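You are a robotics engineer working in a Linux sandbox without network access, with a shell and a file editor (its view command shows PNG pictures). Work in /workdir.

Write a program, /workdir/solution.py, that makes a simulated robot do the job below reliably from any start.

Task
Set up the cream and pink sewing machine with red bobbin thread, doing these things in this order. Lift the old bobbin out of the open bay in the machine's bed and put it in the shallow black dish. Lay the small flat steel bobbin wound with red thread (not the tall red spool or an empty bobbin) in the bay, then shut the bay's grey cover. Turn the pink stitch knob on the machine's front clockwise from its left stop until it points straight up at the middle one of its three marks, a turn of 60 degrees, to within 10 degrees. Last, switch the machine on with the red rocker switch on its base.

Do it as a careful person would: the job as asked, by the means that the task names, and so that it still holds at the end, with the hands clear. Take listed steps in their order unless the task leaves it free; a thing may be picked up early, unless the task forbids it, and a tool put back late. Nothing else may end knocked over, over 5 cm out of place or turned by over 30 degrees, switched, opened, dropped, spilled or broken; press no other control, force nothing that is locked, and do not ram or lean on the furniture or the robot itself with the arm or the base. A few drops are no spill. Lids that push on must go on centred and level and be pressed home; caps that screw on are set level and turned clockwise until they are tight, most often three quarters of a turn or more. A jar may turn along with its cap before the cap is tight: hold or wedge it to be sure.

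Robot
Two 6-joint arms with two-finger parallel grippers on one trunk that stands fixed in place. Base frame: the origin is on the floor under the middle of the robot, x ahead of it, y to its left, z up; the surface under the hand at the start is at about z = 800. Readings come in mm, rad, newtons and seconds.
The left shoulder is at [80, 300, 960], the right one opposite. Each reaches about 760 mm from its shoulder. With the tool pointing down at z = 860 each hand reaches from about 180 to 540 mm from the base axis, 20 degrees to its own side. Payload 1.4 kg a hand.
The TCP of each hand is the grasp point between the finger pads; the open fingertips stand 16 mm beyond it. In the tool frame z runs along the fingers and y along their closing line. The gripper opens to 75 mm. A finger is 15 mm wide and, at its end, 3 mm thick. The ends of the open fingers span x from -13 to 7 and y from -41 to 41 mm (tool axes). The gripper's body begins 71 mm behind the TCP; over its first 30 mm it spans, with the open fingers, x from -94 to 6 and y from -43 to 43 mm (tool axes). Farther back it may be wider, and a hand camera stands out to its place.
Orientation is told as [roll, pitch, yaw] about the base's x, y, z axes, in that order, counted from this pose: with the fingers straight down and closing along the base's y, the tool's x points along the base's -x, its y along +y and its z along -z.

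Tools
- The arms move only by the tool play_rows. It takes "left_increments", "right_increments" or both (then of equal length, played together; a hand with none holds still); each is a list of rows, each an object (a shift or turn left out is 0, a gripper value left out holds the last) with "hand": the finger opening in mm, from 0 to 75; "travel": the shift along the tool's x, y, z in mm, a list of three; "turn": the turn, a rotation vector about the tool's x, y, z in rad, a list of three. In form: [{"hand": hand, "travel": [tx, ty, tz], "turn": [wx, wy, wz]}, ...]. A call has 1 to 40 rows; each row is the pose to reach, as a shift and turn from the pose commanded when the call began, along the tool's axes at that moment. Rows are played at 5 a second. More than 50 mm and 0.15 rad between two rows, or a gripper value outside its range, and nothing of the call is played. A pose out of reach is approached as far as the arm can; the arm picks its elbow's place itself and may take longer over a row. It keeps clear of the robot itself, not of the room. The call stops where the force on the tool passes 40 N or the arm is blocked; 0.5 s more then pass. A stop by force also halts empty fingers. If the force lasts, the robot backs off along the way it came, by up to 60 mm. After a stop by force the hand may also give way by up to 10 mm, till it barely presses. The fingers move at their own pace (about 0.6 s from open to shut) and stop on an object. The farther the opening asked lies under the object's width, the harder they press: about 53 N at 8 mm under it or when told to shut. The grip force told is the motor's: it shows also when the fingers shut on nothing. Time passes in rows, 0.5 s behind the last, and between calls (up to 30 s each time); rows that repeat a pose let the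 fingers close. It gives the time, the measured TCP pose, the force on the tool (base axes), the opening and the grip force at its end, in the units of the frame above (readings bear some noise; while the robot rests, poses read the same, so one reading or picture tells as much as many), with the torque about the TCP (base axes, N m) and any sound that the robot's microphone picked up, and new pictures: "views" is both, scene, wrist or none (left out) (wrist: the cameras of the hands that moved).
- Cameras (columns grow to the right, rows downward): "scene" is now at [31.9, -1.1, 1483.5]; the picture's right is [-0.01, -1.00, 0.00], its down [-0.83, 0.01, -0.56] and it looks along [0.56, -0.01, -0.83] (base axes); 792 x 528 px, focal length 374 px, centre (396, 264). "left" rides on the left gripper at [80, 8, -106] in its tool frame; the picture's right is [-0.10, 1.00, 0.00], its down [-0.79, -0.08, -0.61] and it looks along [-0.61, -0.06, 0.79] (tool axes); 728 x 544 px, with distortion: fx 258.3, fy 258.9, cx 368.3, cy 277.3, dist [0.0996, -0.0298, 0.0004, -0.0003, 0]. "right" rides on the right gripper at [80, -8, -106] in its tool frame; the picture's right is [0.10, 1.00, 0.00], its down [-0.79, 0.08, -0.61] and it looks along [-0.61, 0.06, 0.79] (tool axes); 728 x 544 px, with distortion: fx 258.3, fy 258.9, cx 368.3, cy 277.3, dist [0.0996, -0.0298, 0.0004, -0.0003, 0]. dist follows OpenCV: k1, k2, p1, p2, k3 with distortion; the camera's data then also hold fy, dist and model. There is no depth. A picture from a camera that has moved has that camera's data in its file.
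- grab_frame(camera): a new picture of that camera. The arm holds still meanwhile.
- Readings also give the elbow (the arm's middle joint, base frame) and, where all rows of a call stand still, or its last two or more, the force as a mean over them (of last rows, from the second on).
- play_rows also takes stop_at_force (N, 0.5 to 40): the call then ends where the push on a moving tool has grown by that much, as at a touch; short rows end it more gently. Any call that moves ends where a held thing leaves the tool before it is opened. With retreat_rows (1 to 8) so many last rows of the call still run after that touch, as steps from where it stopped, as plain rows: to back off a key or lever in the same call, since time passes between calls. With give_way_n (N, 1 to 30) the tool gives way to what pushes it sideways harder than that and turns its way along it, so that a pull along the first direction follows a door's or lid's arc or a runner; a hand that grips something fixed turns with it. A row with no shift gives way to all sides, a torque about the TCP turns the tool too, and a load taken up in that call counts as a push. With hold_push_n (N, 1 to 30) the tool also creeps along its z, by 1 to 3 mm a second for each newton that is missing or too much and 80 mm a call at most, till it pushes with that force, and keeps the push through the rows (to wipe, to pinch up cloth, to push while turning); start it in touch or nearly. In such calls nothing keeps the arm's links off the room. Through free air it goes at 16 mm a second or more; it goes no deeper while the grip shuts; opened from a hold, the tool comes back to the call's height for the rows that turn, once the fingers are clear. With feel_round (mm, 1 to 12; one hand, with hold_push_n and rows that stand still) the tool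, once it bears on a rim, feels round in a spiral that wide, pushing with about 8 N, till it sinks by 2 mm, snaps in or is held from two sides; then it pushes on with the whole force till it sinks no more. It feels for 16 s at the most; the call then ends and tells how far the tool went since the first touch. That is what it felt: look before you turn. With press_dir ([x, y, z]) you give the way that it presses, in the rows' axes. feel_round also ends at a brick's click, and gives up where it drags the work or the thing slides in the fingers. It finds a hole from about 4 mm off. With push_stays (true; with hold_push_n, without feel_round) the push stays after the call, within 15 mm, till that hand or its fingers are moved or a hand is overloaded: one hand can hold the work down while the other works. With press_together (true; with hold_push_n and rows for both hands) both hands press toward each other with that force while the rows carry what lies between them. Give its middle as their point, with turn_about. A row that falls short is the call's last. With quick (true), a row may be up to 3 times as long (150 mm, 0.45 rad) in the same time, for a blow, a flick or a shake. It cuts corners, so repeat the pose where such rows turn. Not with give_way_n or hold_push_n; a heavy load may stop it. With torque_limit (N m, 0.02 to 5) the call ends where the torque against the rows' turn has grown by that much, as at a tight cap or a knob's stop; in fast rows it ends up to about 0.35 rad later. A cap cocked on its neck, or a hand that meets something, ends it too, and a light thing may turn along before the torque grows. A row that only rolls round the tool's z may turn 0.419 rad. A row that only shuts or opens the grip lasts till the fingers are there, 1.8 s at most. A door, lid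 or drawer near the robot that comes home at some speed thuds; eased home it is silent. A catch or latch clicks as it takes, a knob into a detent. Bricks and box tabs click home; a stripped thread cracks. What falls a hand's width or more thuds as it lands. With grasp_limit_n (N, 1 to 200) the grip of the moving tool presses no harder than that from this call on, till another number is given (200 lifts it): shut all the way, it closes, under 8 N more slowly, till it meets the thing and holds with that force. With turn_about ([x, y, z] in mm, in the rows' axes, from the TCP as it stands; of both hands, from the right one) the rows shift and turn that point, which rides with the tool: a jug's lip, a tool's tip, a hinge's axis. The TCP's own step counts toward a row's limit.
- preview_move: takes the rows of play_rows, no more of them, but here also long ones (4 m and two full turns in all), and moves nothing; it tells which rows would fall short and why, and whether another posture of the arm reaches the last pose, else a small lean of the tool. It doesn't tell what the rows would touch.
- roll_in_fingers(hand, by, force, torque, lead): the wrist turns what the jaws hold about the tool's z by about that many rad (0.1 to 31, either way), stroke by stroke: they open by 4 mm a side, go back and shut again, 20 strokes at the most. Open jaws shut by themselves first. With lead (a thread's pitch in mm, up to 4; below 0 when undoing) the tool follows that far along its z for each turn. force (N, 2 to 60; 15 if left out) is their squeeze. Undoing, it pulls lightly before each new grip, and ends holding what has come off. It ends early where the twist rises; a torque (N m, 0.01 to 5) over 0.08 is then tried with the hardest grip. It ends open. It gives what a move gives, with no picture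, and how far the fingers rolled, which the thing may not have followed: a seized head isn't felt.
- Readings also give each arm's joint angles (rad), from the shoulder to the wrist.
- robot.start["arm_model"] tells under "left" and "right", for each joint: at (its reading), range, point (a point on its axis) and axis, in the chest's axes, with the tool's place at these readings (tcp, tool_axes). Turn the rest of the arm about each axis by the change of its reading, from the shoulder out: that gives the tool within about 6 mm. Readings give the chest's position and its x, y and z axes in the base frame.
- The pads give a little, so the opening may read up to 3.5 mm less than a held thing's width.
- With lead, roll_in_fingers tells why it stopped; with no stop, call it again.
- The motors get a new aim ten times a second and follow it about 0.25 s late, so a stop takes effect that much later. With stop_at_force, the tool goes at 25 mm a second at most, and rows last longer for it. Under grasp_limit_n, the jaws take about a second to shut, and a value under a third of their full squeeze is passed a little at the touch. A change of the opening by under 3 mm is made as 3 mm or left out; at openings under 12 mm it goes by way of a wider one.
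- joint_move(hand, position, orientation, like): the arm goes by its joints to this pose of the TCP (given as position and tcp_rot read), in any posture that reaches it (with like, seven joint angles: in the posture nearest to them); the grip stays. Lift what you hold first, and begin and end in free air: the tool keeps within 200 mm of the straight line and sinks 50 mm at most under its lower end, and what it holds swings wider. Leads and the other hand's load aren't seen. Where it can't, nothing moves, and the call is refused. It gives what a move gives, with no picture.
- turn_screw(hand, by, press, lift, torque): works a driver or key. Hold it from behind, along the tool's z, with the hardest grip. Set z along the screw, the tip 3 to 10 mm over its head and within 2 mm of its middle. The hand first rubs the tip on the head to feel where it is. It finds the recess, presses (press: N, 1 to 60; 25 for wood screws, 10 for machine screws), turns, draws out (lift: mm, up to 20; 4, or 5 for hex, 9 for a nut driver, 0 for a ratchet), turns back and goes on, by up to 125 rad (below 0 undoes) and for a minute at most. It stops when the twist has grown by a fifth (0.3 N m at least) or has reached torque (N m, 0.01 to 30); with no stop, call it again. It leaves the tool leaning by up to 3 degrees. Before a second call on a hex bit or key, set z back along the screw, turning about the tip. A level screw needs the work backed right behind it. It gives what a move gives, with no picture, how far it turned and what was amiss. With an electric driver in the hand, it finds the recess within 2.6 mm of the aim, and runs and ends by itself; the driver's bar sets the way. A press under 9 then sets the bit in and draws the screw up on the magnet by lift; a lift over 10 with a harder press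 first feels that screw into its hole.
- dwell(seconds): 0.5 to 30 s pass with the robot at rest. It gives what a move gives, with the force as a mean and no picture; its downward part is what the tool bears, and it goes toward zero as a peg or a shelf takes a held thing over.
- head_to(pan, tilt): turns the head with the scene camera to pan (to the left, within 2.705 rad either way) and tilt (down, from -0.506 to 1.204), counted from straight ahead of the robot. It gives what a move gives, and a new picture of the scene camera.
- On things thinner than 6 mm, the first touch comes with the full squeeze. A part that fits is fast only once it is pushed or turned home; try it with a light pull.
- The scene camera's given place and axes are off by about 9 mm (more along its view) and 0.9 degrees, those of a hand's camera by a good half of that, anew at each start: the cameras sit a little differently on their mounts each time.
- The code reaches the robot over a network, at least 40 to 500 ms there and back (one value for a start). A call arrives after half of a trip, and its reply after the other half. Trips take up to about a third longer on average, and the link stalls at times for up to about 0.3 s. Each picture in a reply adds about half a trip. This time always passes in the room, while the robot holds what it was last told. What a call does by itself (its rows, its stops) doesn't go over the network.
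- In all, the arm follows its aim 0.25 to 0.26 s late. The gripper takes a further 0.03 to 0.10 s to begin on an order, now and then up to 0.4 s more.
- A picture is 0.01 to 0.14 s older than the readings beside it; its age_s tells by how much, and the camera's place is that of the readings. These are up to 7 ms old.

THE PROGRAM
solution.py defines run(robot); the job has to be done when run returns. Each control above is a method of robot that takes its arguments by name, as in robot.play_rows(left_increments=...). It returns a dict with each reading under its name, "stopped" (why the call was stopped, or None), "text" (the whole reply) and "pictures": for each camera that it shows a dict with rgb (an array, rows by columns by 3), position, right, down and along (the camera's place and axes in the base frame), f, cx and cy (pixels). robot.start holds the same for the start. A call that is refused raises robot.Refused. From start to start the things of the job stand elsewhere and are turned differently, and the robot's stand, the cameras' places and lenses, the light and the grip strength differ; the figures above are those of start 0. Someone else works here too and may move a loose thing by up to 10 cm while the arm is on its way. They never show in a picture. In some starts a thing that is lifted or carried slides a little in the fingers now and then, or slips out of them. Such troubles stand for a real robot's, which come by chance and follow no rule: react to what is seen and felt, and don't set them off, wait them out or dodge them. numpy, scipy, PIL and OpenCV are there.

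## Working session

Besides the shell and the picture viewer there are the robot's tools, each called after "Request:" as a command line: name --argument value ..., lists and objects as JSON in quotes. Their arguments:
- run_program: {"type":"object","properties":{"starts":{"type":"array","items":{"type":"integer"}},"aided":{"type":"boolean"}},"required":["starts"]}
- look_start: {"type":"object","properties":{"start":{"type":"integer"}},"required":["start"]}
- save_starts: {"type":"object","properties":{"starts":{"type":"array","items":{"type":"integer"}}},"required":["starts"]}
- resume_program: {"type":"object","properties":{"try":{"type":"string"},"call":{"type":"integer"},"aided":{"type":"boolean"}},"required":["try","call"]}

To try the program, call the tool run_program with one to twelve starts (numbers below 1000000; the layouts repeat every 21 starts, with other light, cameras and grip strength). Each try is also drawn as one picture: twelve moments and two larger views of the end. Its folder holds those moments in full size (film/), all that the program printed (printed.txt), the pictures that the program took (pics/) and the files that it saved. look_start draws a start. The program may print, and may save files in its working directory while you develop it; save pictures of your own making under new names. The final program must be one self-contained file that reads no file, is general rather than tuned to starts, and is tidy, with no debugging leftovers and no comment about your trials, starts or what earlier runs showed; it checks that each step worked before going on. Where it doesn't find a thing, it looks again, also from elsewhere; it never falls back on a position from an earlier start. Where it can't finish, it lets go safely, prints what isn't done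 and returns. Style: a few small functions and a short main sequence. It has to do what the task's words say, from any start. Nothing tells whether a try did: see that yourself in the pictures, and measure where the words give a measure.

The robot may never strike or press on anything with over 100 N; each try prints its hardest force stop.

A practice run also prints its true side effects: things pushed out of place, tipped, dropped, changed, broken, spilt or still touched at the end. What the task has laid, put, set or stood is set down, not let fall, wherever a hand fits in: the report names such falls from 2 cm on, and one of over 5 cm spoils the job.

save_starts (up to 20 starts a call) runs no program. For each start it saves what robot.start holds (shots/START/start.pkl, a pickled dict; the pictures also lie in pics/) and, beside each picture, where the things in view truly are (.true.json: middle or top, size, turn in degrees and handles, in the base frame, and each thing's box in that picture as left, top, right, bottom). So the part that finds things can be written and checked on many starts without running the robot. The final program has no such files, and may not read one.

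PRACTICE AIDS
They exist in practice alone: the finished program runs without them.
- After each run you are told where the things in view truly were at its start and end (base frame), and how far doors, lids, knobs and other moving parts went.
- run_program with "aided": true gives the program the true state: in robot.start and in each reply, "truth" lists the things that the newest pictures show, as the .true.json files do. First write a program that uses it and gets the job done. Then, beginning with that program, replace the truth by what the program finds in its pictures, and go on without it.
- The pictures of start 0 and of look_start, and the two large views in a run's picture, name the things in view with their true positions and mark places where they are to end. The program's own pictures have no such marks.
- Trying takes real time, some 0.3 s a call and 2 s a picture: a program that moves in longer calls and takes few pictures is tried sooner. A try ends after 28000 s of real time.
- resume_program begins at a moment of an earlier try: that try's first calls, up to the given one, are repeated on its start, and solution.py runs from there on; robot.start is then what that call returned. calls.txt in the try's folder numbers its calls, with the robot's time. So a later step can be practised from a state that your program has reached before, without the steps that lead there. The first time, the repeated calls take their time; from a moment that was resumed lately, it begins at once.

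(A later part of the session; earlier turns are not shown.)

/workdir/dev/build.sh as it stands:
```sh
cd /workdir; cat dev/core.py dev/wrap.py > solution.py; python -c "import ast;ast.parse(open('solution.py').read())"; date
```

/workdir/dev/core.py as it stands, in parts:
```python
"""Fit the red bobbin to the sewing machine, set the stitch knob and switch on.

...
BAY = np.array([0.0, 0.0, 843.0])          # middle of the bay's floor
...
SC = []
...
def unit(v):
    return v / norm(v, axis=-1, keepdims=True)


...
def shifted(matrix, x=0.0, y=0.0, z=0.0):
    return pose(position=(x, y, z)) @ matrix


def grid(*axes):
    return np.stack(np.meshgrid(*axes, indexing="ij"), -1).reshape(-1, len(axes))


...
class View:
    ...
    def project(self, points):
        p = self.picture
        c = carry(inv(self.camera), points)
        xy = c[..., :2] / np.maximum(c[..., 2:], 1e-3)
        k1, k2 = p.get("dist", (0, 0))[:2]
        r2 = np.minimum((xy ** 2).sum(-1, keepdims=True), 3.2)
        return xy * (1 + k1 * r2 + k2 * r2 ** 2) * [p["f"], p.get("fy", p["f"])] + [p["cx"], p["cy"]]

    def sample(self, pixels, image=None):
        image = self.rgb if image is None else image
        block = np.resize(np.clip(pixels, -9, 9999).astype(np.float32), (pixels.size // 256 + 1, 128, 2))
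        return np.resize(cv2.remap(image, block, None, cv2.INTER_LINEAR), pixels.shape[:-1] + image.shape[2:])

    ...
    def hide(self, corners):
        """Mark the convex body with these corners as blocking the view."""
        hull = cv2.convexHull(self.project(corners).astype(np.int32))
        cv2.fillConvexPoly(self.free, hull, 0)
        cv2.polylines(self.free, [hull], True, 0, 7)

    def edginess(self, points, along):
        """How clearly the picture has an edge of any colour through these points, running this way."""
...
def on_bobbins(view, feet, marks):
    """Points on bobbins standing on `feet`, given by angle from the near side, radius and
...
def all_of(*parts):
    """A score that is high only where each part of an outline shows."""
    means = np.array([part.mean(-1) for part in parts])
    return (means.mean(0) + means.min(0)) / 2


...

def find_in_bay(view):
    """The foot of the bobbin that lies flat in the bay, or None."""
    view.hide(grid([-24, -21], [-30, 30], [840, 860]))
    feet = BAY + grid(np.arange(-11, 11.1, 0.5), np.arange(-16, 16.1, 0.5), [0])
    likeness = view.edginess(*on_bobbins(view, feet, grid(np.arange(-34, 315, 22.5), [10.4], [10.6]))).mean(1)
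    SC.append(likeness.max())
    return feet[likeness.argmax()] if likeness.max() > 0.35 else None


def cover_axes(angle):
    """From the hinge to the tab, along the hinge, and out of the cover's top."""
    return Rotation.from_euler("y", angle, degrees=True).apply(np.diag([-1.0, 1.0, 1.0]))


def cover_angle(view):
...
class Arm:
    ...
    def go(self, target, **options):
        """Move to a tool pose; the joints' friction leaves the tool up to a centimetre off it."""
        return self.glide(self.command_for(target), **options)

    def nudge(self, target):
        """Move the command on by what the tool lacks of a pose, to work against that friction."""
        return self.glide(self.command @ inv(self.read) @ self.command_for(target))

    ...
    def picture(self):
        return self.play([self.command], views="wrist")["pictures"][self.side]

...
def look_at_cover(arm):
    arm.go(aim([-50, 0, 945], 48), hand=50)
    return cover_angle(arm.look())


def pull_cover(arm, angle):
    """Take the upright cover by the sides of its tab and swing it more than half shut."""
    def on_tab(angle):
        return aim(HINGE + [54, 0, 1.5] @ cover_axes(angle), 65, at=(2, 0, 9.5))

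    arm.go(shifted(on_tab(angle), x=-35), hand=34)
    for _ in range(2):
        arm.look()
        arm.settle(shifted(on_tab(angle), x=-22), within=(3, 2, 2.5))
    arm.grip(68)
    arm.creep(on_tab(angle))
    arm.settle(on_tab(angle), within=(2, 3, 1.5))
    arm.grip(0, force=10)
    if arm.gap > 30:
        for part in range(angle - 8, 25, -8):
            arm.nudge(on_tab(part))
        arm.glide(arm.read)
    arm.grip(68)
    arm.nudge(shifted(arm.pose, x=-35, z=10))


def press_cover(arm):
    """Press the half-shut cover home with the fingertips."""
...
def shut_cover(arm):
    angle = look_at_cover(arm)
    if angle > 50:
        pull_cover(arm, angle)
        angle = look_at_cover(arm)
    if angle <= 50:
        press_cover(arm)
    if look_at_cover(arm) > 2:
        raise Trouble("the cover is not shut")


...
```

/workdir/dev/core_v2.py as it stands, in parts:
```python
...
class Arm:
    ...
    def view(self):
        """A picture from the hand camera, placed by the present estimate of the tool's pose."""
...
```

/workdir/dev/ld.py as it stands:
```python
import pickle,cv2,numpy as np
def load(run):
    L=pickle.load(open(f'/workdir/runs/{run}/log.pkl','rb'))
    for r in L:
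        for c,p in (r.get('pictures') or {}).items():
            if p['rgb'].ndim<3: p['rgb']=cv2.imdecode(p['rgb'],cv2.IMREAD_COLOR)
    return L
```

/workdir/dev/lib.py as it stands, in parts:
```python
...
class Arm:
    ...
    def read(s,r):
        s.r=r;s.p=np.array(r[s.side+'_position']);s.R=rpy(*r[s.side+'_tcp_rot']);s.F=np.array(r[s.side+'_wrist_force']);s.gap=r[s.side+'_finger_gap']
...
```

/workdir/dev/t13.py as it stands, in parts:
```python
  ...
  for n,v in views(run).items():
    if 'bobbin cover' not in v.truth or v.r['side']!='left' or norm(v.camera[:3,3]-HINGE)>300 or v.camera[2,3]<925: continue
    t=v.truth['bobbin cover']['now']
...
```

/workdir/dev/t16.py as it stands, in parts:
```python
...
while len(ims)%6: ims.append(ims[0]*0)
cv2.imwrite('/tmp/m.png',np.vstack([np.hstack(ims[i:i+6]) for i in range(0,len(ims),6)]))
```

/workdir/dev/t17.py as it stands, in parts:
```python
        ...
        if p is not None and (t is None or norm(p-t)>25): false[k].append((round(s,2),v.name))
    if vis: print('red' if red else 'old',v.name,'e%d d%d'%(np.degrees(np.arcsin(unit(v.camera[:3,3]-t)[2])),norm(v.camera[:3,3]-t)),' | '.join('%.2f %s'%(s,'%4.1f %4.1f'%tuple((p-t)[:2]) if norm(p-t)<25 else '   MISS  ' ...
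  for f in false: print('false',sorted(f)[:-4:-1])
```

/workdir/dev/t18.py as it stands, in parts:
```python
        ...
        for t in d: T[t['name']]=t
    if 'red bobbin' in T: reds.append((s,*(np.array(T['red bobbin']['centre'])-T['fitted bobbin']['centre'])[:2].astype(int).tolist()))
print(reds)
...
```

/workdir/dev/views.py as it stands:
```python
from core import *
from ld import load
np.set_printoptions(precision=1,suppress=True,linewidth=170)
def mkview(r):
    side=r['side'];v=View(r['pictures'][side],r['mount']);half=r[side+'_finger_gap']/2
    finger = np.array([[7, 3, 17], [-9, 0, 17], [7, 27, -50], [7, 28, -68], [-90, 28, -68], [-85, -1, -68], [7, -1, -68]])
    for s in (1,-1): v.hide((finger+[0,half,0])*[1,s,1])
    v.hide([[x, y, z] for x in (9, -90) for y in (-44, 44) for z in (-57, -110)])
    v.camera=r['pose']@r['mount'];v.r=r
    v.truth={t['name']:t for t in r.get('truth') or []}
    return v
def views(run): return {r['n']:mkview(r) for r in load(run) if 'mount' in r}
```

```bash
cd /workdir/dev; cat > t15.py <<'E'
from views import *
import sys
feet = BAY + grid(np.arange(-11, 11.1, 0.5), np.arange(-16, 16.1, 0.5), [0])
ims=[]
for run in sys.argv[1:]:
  o=None;last=[]
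  for n,v in views(run).items():
    if o is None: o=np.array(v.truth['fitted bobbin']['centre'])*[1,1,0]
    c=v.camera[:3,3]
    if v.r['side']!='left' or norm(c-BAY)>240 or unit(c-BAY)[2]<.45 or not v.r['ok'] or v.truth.get('bobbin cover',{}).get('now',0)<90: continue
    inb=[np.array(t['centre'])-o-[0,0,849] for k,t in v.truth.items() if k in('fitted bobbin','red bobbin')]
    inb=[b for b in inb if norm(b)<15]
    if inb and c[2]<955: continue
    v.hide(grid([-24, -21], [-30, 30], [840, 860]))
    out=[]
    pts=on_bobbins(v, feet, grid(np.arange(-34, 315, 22.5), [10.4], [10.6]))
    sl=v.slopes
    for gain,blur in ((1,.6),(2,.6),(2,1.),(3,1.),(4,1.3)):
        shades = np.log(cv2.GaussianBlur(v.rgb, None, blur) + 25)
        v.slopes = [gain*cv2.Sobel(shades, -1, *axis, scale=1 / 8) for axis in ((1, 0), (0, 1))]
        s=v.edginess(*pts).mean(1)
        out.append('%s %.2f'%('%4.1f %4.1f'%tuple((feet[s.argmax()]-BAY-inb[0])[:2]) if inb else '    -    ',s.max()))
    print(run,n,c.astype(int),' | '.join(out))
    if c[2]>985:
        c=v.project(BAY+[0,0,10]).astype(int)
        ims.append(cv2.resize(v.picture['rgb'][c[1]-35:c[1]+35,c[0]-45:c[0]+45][::-1,::-1,::-1],None,fx=3.5,fy=3.5,interpolation=cv2.INTER_CUBIC))
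ims=ims[:12]
while len(ims)%4: ims.append(ims[0]*0)
cv2.imwrite('/tmp/m.png',np.vstack([np.hstack(ims[i:i+4]) for i in range(0,len(ims),4)]))
E
python t15.py 011_start17 011_start8 011_start15 011_start4 010_start2 009_start0
```

```text
011_start17 10 [-152    5  995] -0.5 -0.5 0.67 | -0.5 -0.5 0.75 | -0.5 -0.5 0.72 | -0.5 -0.5 0.75 | -1.0 -0.5 0.75
011_start17 71 [-165    3  945]     -     0.34 |     -     0.40 |     -     0.35 |     -     0.37 |     -     0.34
011_start17 73 [-119    9  934]     -     0.29 |     -     0.41 |     -     0.42 |     -     0.48 |     -     0.52
011_start17 74 [-119    9  934]     -     0.30 |     -     0.39 |     -     0.40 |     -     0.47 |     -     0.52
011_start17 92 [-152    8  999]  0.0 -0.5 0.34 |  0.0 -0.5 0.42 |  1.0 -13.5 0.42 |  1.0 -13.5 0.45 |  2.0 -13.0 0.49
011_start17 96 [-152    8  998]  0.0  0.0 0.34 |  1.0 -13.5 0.45 |  1.5 -13.5 0.45 |  1.5 -13.5 0.51 |  2.0 -13.5 0.55
011_start8 10 [-175    6  997]  0.0  0.5 0.72 |  0.0  0.5 0.78 |  0.0  0.5 0.79 |  0.0  0.5 0.81 |  0.0  0.5 0.83
011_start8 73 [-188    9  953]     -     0.20 |     -     0.29 |     -     0.25 |     -     0.28 |     -     0.28
011_start8 75 [-141    9  934]     -     0.24 |     -     0.33 |     -     0.31 |     -     0.34 |     -     0.35
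011_start8 76 [-141    9  935]     -     0.21 |     -     0.30 |     -     0.30 |     -     0.33 |     -     0.35
011_start8 94 [-174    7 1000]  0.0  0.5 0.82 |  0.5  0.5 0.87 |  0.0  0.5 0.89 |  0.0  0.5 0.91 |  0.0  0.5 0.92
011_start8 96 [-197   10  972] -0.5  1.0 0.91 | -0.5  1.0 0.94 | -0.5  1.0 0.94 | -0.5  1.0 0.95 | -0.5  1.0 0.95
011_start15 10 [-158    2  995] -0.5  0.0 0.62 | -0.5  0.0 0.69 | -0.5  0.0 0.68 | -0.5  0.0 0.71 | -1.0  0.0 0.73
011_start15 65 [-170    5  944]     -     0.15 |     -     0.24 |     -     0.23 |     -     0.26 |     -     0.27
011_start15 67 [-125    6  931]     -     0.23 |     -     0.33 |     -     0.31 |     -     0.37 |     -     0.38
011_start15 72 [-126    7  920]     -     0.22 |     -     0.30 |     -     0.28 |     -     0.34 |     -     0.37
011_start15 90 [-159    3  997]  0.0  0.5 0.75 |  0.0  0.5 0.84 |  0.0  0.5 0.84 |  0.0  0.5 0.88 |  0.0  0.5 0.89
011_start15 92 [-183    8  969] -0.5  0.5 0.87 | -0.5  0.5 0.90 | -0.5  0.5 0.91 | -0.5  0.5 0.92 | -0.5  0.5 0.92
011_start4 10 [-164    2 1000] -0.5 -0.5 0.67 | -0.5  0.0 0.76 | -0.5  0.0 0.75 | -0.5  0.0 0.80 | -0.5  0.0 0.79
011_start4 74 [-178    3  946]     -     0.20 |     -     0.30 |     -     0.29 |     -     0.34 |     -     0.35
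011_start4 76 [-130    7  936]     -     0.25 |     -     0.33 |     -     0.33 |     -     0.38 |     -     0.40
011_start4 78 [-131    7  932]     -     0.28 |     -     0.37 |     -     0.36 |     -     0.41 |     -     0.42
011_start4 96 [-165    4 1002] -0.5 -0.5 0.75 | -0.5 -0.5 0.80 | -0.5  0.0 0.78 | -0.5  0.0 0.81 | -0.5  0.0 0.84
011_start4 98 [-189    7  972]  0.0  0.0 0.73 |  0.0  0.0 0.76 |  0.0  0.0 0.76 |  0.0  0.0 0.77 |  0.0  0.0 0.77
010_start2 10 [-171    4  998]  0.0  0.5 0.80 |  0.0  0.5 0.87 | -0.5  0.5 0.85 | -0.5  0.5 0.88 | -0.5  0.5 0.88
010_start2 65 [-183    5  954]     -     0.15 |     -     0.25 |     -     0.23 |     -     0.27 |     -     0.29
010_start2 67 [-136    7  932]     -     0.18 |     -     0.27 |     -     0.26 |     -     0.30 |     -     0.32
010_start2 71 [-136    9  919]     -     0.34 |     -     0.42 |     -     0.41 |     -     0.45 |     -     0.52
010_start2 89 [-170    8  999]  0.5  0.0 0.73 |  0.5  0.0 0.81 |  0.5  0.0 0.81 |  0.5  0.0 0.85 |  0.5  0.0 0.86
010_start2 91 [-193   12  967]  0.5  0.0 0.68 |  1.0  0.0 0.72 |  0.5  0.0 0.71 |  0.5  0.0 0.71 |  0.5  0.0 0.71
009_start0 13 [-176    3  979]  0.5  0.5 0.75 |  0.5  0.5 0.81 |  0.5  0.5 0.81 |  0.5  0.5 0.83 |  0.5  0.5 0.84
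009_start0 110 [-179    4  963]  0.0  0.0 0.82 |  0.5  1.0 0.87 |  0.5  1.0 0.90 |  0.5  1.0 0.91 |  0.5  1.0 0.92
009_start0 112 [-195    8  972]  0.5  0.5 0.78 |  0.5  0.5 0.80 |  0.5  0.5 0.80 |  0.5  0.5 0.81 |  1.5  0.5 0.82
```

View /tmp/m.png

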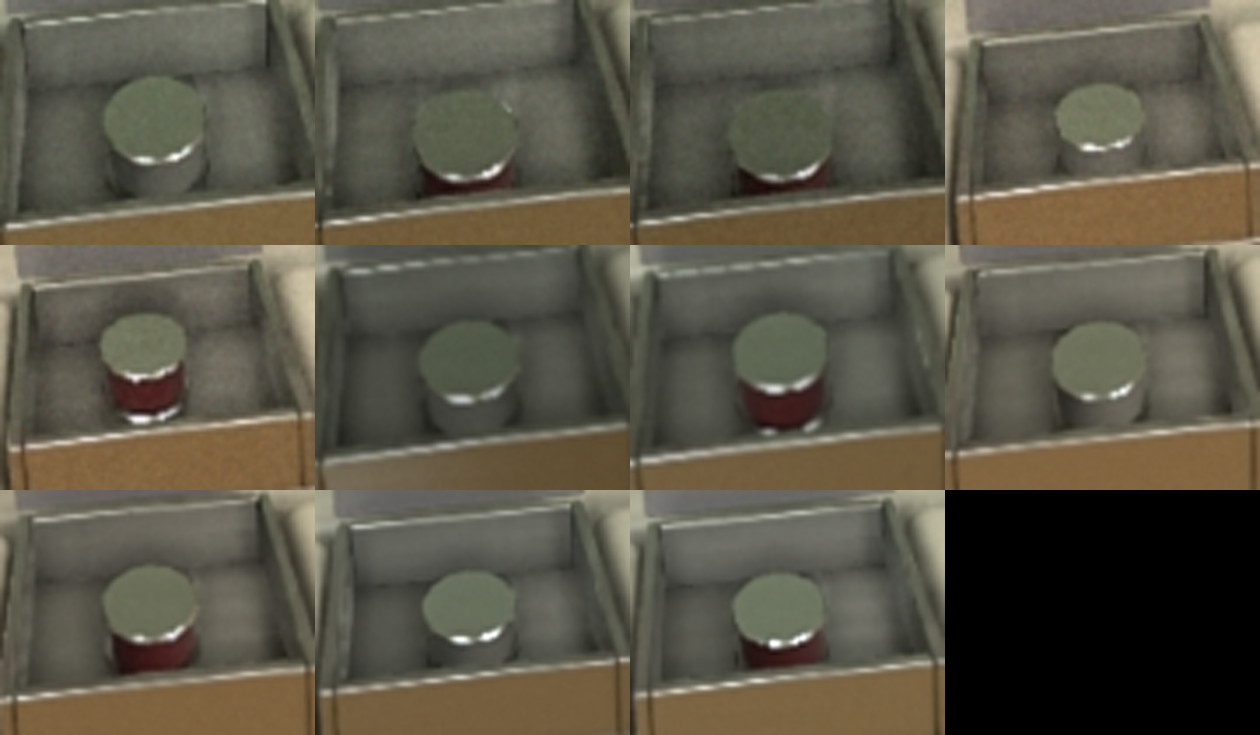

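```bash
cd /workdir/dev; python - <<'E'
s=open('t15.py').read()
i=s.index("    sl=v.slopes"); j=s.index("    print(run")
s=s[:i]+'''    e=v.edginess(*pts).mean(1)
    green=cv2.GaussianBlur(np.float32(v.rgb@[-1,2,-1]/(v.rgb.sum(2)+10)),None,1)
    g=lambda r:v.sample(v.project(on_bobbins(v, feet, grid(np.arange(-34, 315, 22.5), r, [11]))[0]),green)
    d=g([7.5])-g([13])
    c1=all_of(*np.split(np.clip(d/.06,-1,1),4,1))
    c2=all_of(*np.split(np.clip((np.median(g([4,7.5]),1)[:,None]-g([13]))/.06,-1,1),4,1))
    for s in (e,c1,c2,(e+c1)/2):
        out.append('%s %.2f'%('%4.1f %4.1f'%tuple((feet[s.argmax()]-BAY-inb[0])[:2]) if inb else '    -    ',s.max()))
'''+s[j:]
open('t15.py','w').write(s)
E
python t15.py 011_start17 011_start8 011_start15 011_start4 010_start2 009_start0 008_start0
```

```text
011_start17 10 [-152    5  995] -0.5 -0.5 0.67 |  1.0  0.0 0.81 |  2.0  1.0 0.87 |  0.0 -0.5 0.72
011_start17 71 [-165    3  945]     -     0.34 |     -     0.13 |     -     0.14 |     -     0.16
011_start17 73 [-119    9  934]     -     0.29 |     -     0.07 |     -     0.07 |     -     0.13
011_start17 74 [-119    9  934]     -     0.30 |     -     0.06 |     -     0.07 |     -     0.12
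011_start17 92 [-152    8  999]  0.0 -0.5 0.34 |  0.0  0.0 0.82 |  0.0 -0.5 0.85 |  0.0 -0.5 0.57
011_start17 96 [-152    8  998]  0.0  0.0 0.34 | -0.5  0.0 0.84 |  2.0  1.0 0.86 |  0.0  0.0 0.58
011_start8 10 [-175    6  997]  0.0  0.5 0.72 |  1.0  0.0 0.80 |  2.0  0.5 0.86 |  0.5  0.0 0.74
011_start8 73 [-188    9  953]     -     0.20 |     -     0.08 |     -     0.08 |     -     0.09
011_start8 75 [-141    9  934]     -     0.24 |     -     0.07 |     -     0.06 |     -     0.12
011_start8 76 [-141    9  935]     -     0.21 |     -     0.07 |     -     0.06 |     -     0.10
011_start8 94 [-174    7 1000]  0.0  0.5 0.82 |  0.0  1.0 0.90 |  0.5  0.5 0.93 |  0.0  0.5 0.85
011_start8 96 [-197   10  972] -0.5  1.0 0.91 | -0.5  1.0 0.78 |  2.5  0.5 0.95 | -0.5  1.0 0.85
011_start15 10 [-158    2  995] -0.5  0.0 0.62 |  0.5  0.0 0.85 |  0.5  0.5 0.90 |  0.0  0.0 0.72
011_start15 65 [-170    5  944]     -     0.15 |     -     0.02 |     -     0.03 |     -     0.07
011_start15 67 [-125    6  931]     -     0.23 |     -     0.04 |     -     0.04 |     -     0.09
011_start15 72 [-126    7  920]     -     0.22 |     -     0.03 |     -     0.03 |     -     0.09
011_start15 90 [-159    3  997]  0.0  0.5 0.75 | -0.5  0.5 0.87 |  1.0  0.5 0.91 |  0.0  0.5 0.81
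011_start15 92 [-183    8  969] -0.5  0.5 0.87 |  0.0  0.0 0.82 |  1.0  0.5 0.96 | -0.5  0.5 0.84
011_start4 10 [-164    2 1000] -0.5 -0.5 0.67 |  0.5  0.0 0.79 |  1.5  0.5 0.86 |  0.0  0.0 0.72
011_start4 74 [-178    3  946]     -     0.20 |     -     0.05 |     -     0.06 |     -     0.10
011_start4 76 [-130    7  936]     -     0.25 |     -     0.04 |     -     0.03 |     -     0.10
011_start4 78 [-131    7  932]     -     0.28 |     -     0.03 |     -     0.02 |     -     0.12
011_start4 96 [-165    4 1002] -0.5 -0.5 0.75 |  0.0 -0.5 0.85 |  1.5  1.0 0.90 | -0.5 -0.5 0.80
011_start4 98 [-189    7  972]  0.0  0.0 0.73 | -0.5  0.0 0.82 |  0.5  0.5 0.94 |  0.0  0.0 0.77
010_start2 10 [-171    4  998]  0.0  0.5 0.80 |  0.5  0.0 0.83 |  1.5  1.0 0.87 |  0.0  0.5 0.80
010_start2 65 [-183    5  954]     -     0.15 |     -     0.02 |     -     0.01 |     -     0.07
010_start2 67 [-136    7  932]     -     0.18 |     -     0.02 |     -     0.02 |     -     0.08
010_start2 71 [-136    9  919]     -     0.34 |     -     0.12 |     -     0.12 |     -     0.22
010_start2 89 [-170    8  999]  0.5  0.0 0.73 |  0.5 -0.5 0.86 |  2.0  1.0 0.91 |  0.5  0.0 0.80
010_start2 91 [-193   12  967]  0.5  0.0 0.68 |  0.5 -0.5 0.80 |  1.5  0.0 0.96 |  0.5  0.0 0.74
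009_start0 13 [-176    3  979]  0.5  0.5 0.75 |  0.0 -0.5 0.89 |  1.0  0.0 0.95 |  0.5  0.0 0.81
009_start0 110 [-179    4  963]  0.0  0.0 0.82 |  0.0  1.0 0.92 |  1.0 -0.5 0.95 |  0.0  0.0 0.86
009_start0 112 [-195    8  972]  0.5  0.5 0.78 |  1.0  1.0 0.87 |  1.5  0.5 0.97 |  0.5  0.5 0.82
008_start0 13 [-176    4  977] -0.5  0.0 0.69 | -0.5  0.0 0.89 |  1.0  0.0 0.95 | -0.5  0.0 0.79
008_start0 112 [-180    3  960] -0.5  0.0 0.74 | -1.5  0.0 0.89 |  1.0  0.0 0.94 | -1.0  0.5 0.81
008_start0 114 [-195    6  971]  0.5  0.0 0.76 | -1.0  1.0 0.82 |  0.5  0.5 0.94 |  0.0  0.5 0.78
008_start0 129 [-198    4  971]  0.5  0.5 0.72 | -0.5  1.0 0.84 |  0.0  0.5 0.95 |  0.5  0.5 0.77
008_start0 132 [-197    5  978] -0.5  0.0 0.79 |  0.0  0.0 0.87 |  0.5  0.0 0.96 |  0.0  0.0 0.83
```

```bash
cd /workdir/dev; python - <<'E'
s=open('core.py').read()
def rep(a,b):
    global s
    assert s.count(a)==1,(a,s.count(a))
    s=s.replace(a,b)
i=s.index('def find_in_bay'); j=s.index('def cover_axes')
s=s[:i]+'''def find_in_bay(view):
    """The foot of the bobbin that lies flat in the bay, or None. Its steel top mirrors the
    room and so is greener than the grey bay."""
    feet = BAY + grid(np.arange(-11, 11.1, 0.5), np.arange(-16, 16.1, 0.5), [0])
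    inside, rim, outside = (on_bobbins(view, feet, grid(np.arange(-34, 315, 22.5), [radius], [10.8]))
                            for radius in (7.5, 10.4, 13))
    green = cv2.GaussianBlur(np.float32(view.rgb @ [-1, 2, -1] / (view.rgb.sum(2) + 10)), None, 1)
    contrast = view.sample(view.project(inside[0]), green) - view.sample(view.project(outside[0]), green)
    likeness = 0.6 * all_of(*np.split(np.clip(contrast / 0.06, -1, 1), 4, 1)) + 0.4 * view.edginess(*rim).mean(1)
    SC.append(likeness.max())
    return feet[likeness.argmax()] if likeness.max() > 0.36 else None


'''+s[j:]
rep('''    angle = look_at_cover(arm)
    if angle > 50:
        pull_cover(arm, angle)
        angle = look_at_cover(arm)
    if angle <= 50:
        press_cover(arm)
''','''    angle = look_at_cover(arm)
    if angle > 50:
        pull_cover(arm, angle)
    press_cover(arm)
''')
rep('''    arm.nudge(shifted(arm.pose, x=-35, z=10))
''','''    arm.nudge(shifted(arm.pose, x=-35, z=10))
    arm.go(shifted(arm.pose, z=45))
''')
open('core.py','w').write(s)
E
cat > t19.py <<'E'
from views import *
import sys
for run in sys.argv[1:]:
  o=None;out=[]
  for n,v in views(run).items():
    if o is None: o=np.array(v.truth['fitted bobbin']['centre'])*[1,1,0]
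    c=v.camera[:3,3]
    if v.r['side']!='left' or norm(c-BAY)>240 or unit(c-BAY)[2]<.45 or not v.r['ok'] or v.truth.get('bobbin cover',{}).get('now',0)<90: continue
    inb=[np.array(t['centre'])-o-[0,0,849] for k,t in v.truth.items() if k in('fitted bobbin','red bobbin')]
    inb=[b for b in inb if norm(b)<15]
    if inb and c[2]<955: continue
    f=find_in_bay(v);out.append(('full' if inb else 'empty')+' %.2f'%SC[-1]+(str((f-BAY-inb[0])[:2]) if inb else ''))
  print(run,*out)
E
python t19.py 011_start17 011_start8 011_start15 011_start4 010_start2 009_start0; sh build.sh
```

```text
011_start17 full 0.72[-0.5 -0.5] empty 0.16 empty 0.19 empty 0.17 full 0.68[-0.5 -0.5] full 0.70[-0.5  0. ]
011_start8 full 0.74[0. 0.] empty 0.15 empty 0.19 empty 0.17 full 0.86[0.  0.5] full 0.82[-1.  1.]
011_start15 full 0.71[0. 0.] empty 0.14 empty 0.15 empty 0.15 full 0.82[-0.5  0.5] full 0.83[-0.5  0.5]
011_start4 full 0.72[0. 0.] empty 0.15 empty 0.17 empty 0.20 full 0.80[-0.5 -0.5] full 0.82[-1.  0.]
010_start2 full 0.77[0.  0.5] empty 0.13 empty 0.13 empty 0.20 full 0.80[ 0.  -0.5] full 0.83[0. 0.]
009_start0 full 0.84[0. 0.] full 0.90[-0.5  0.5] full 0.87[0.  0.5]
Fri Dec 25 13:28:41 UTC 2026
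```

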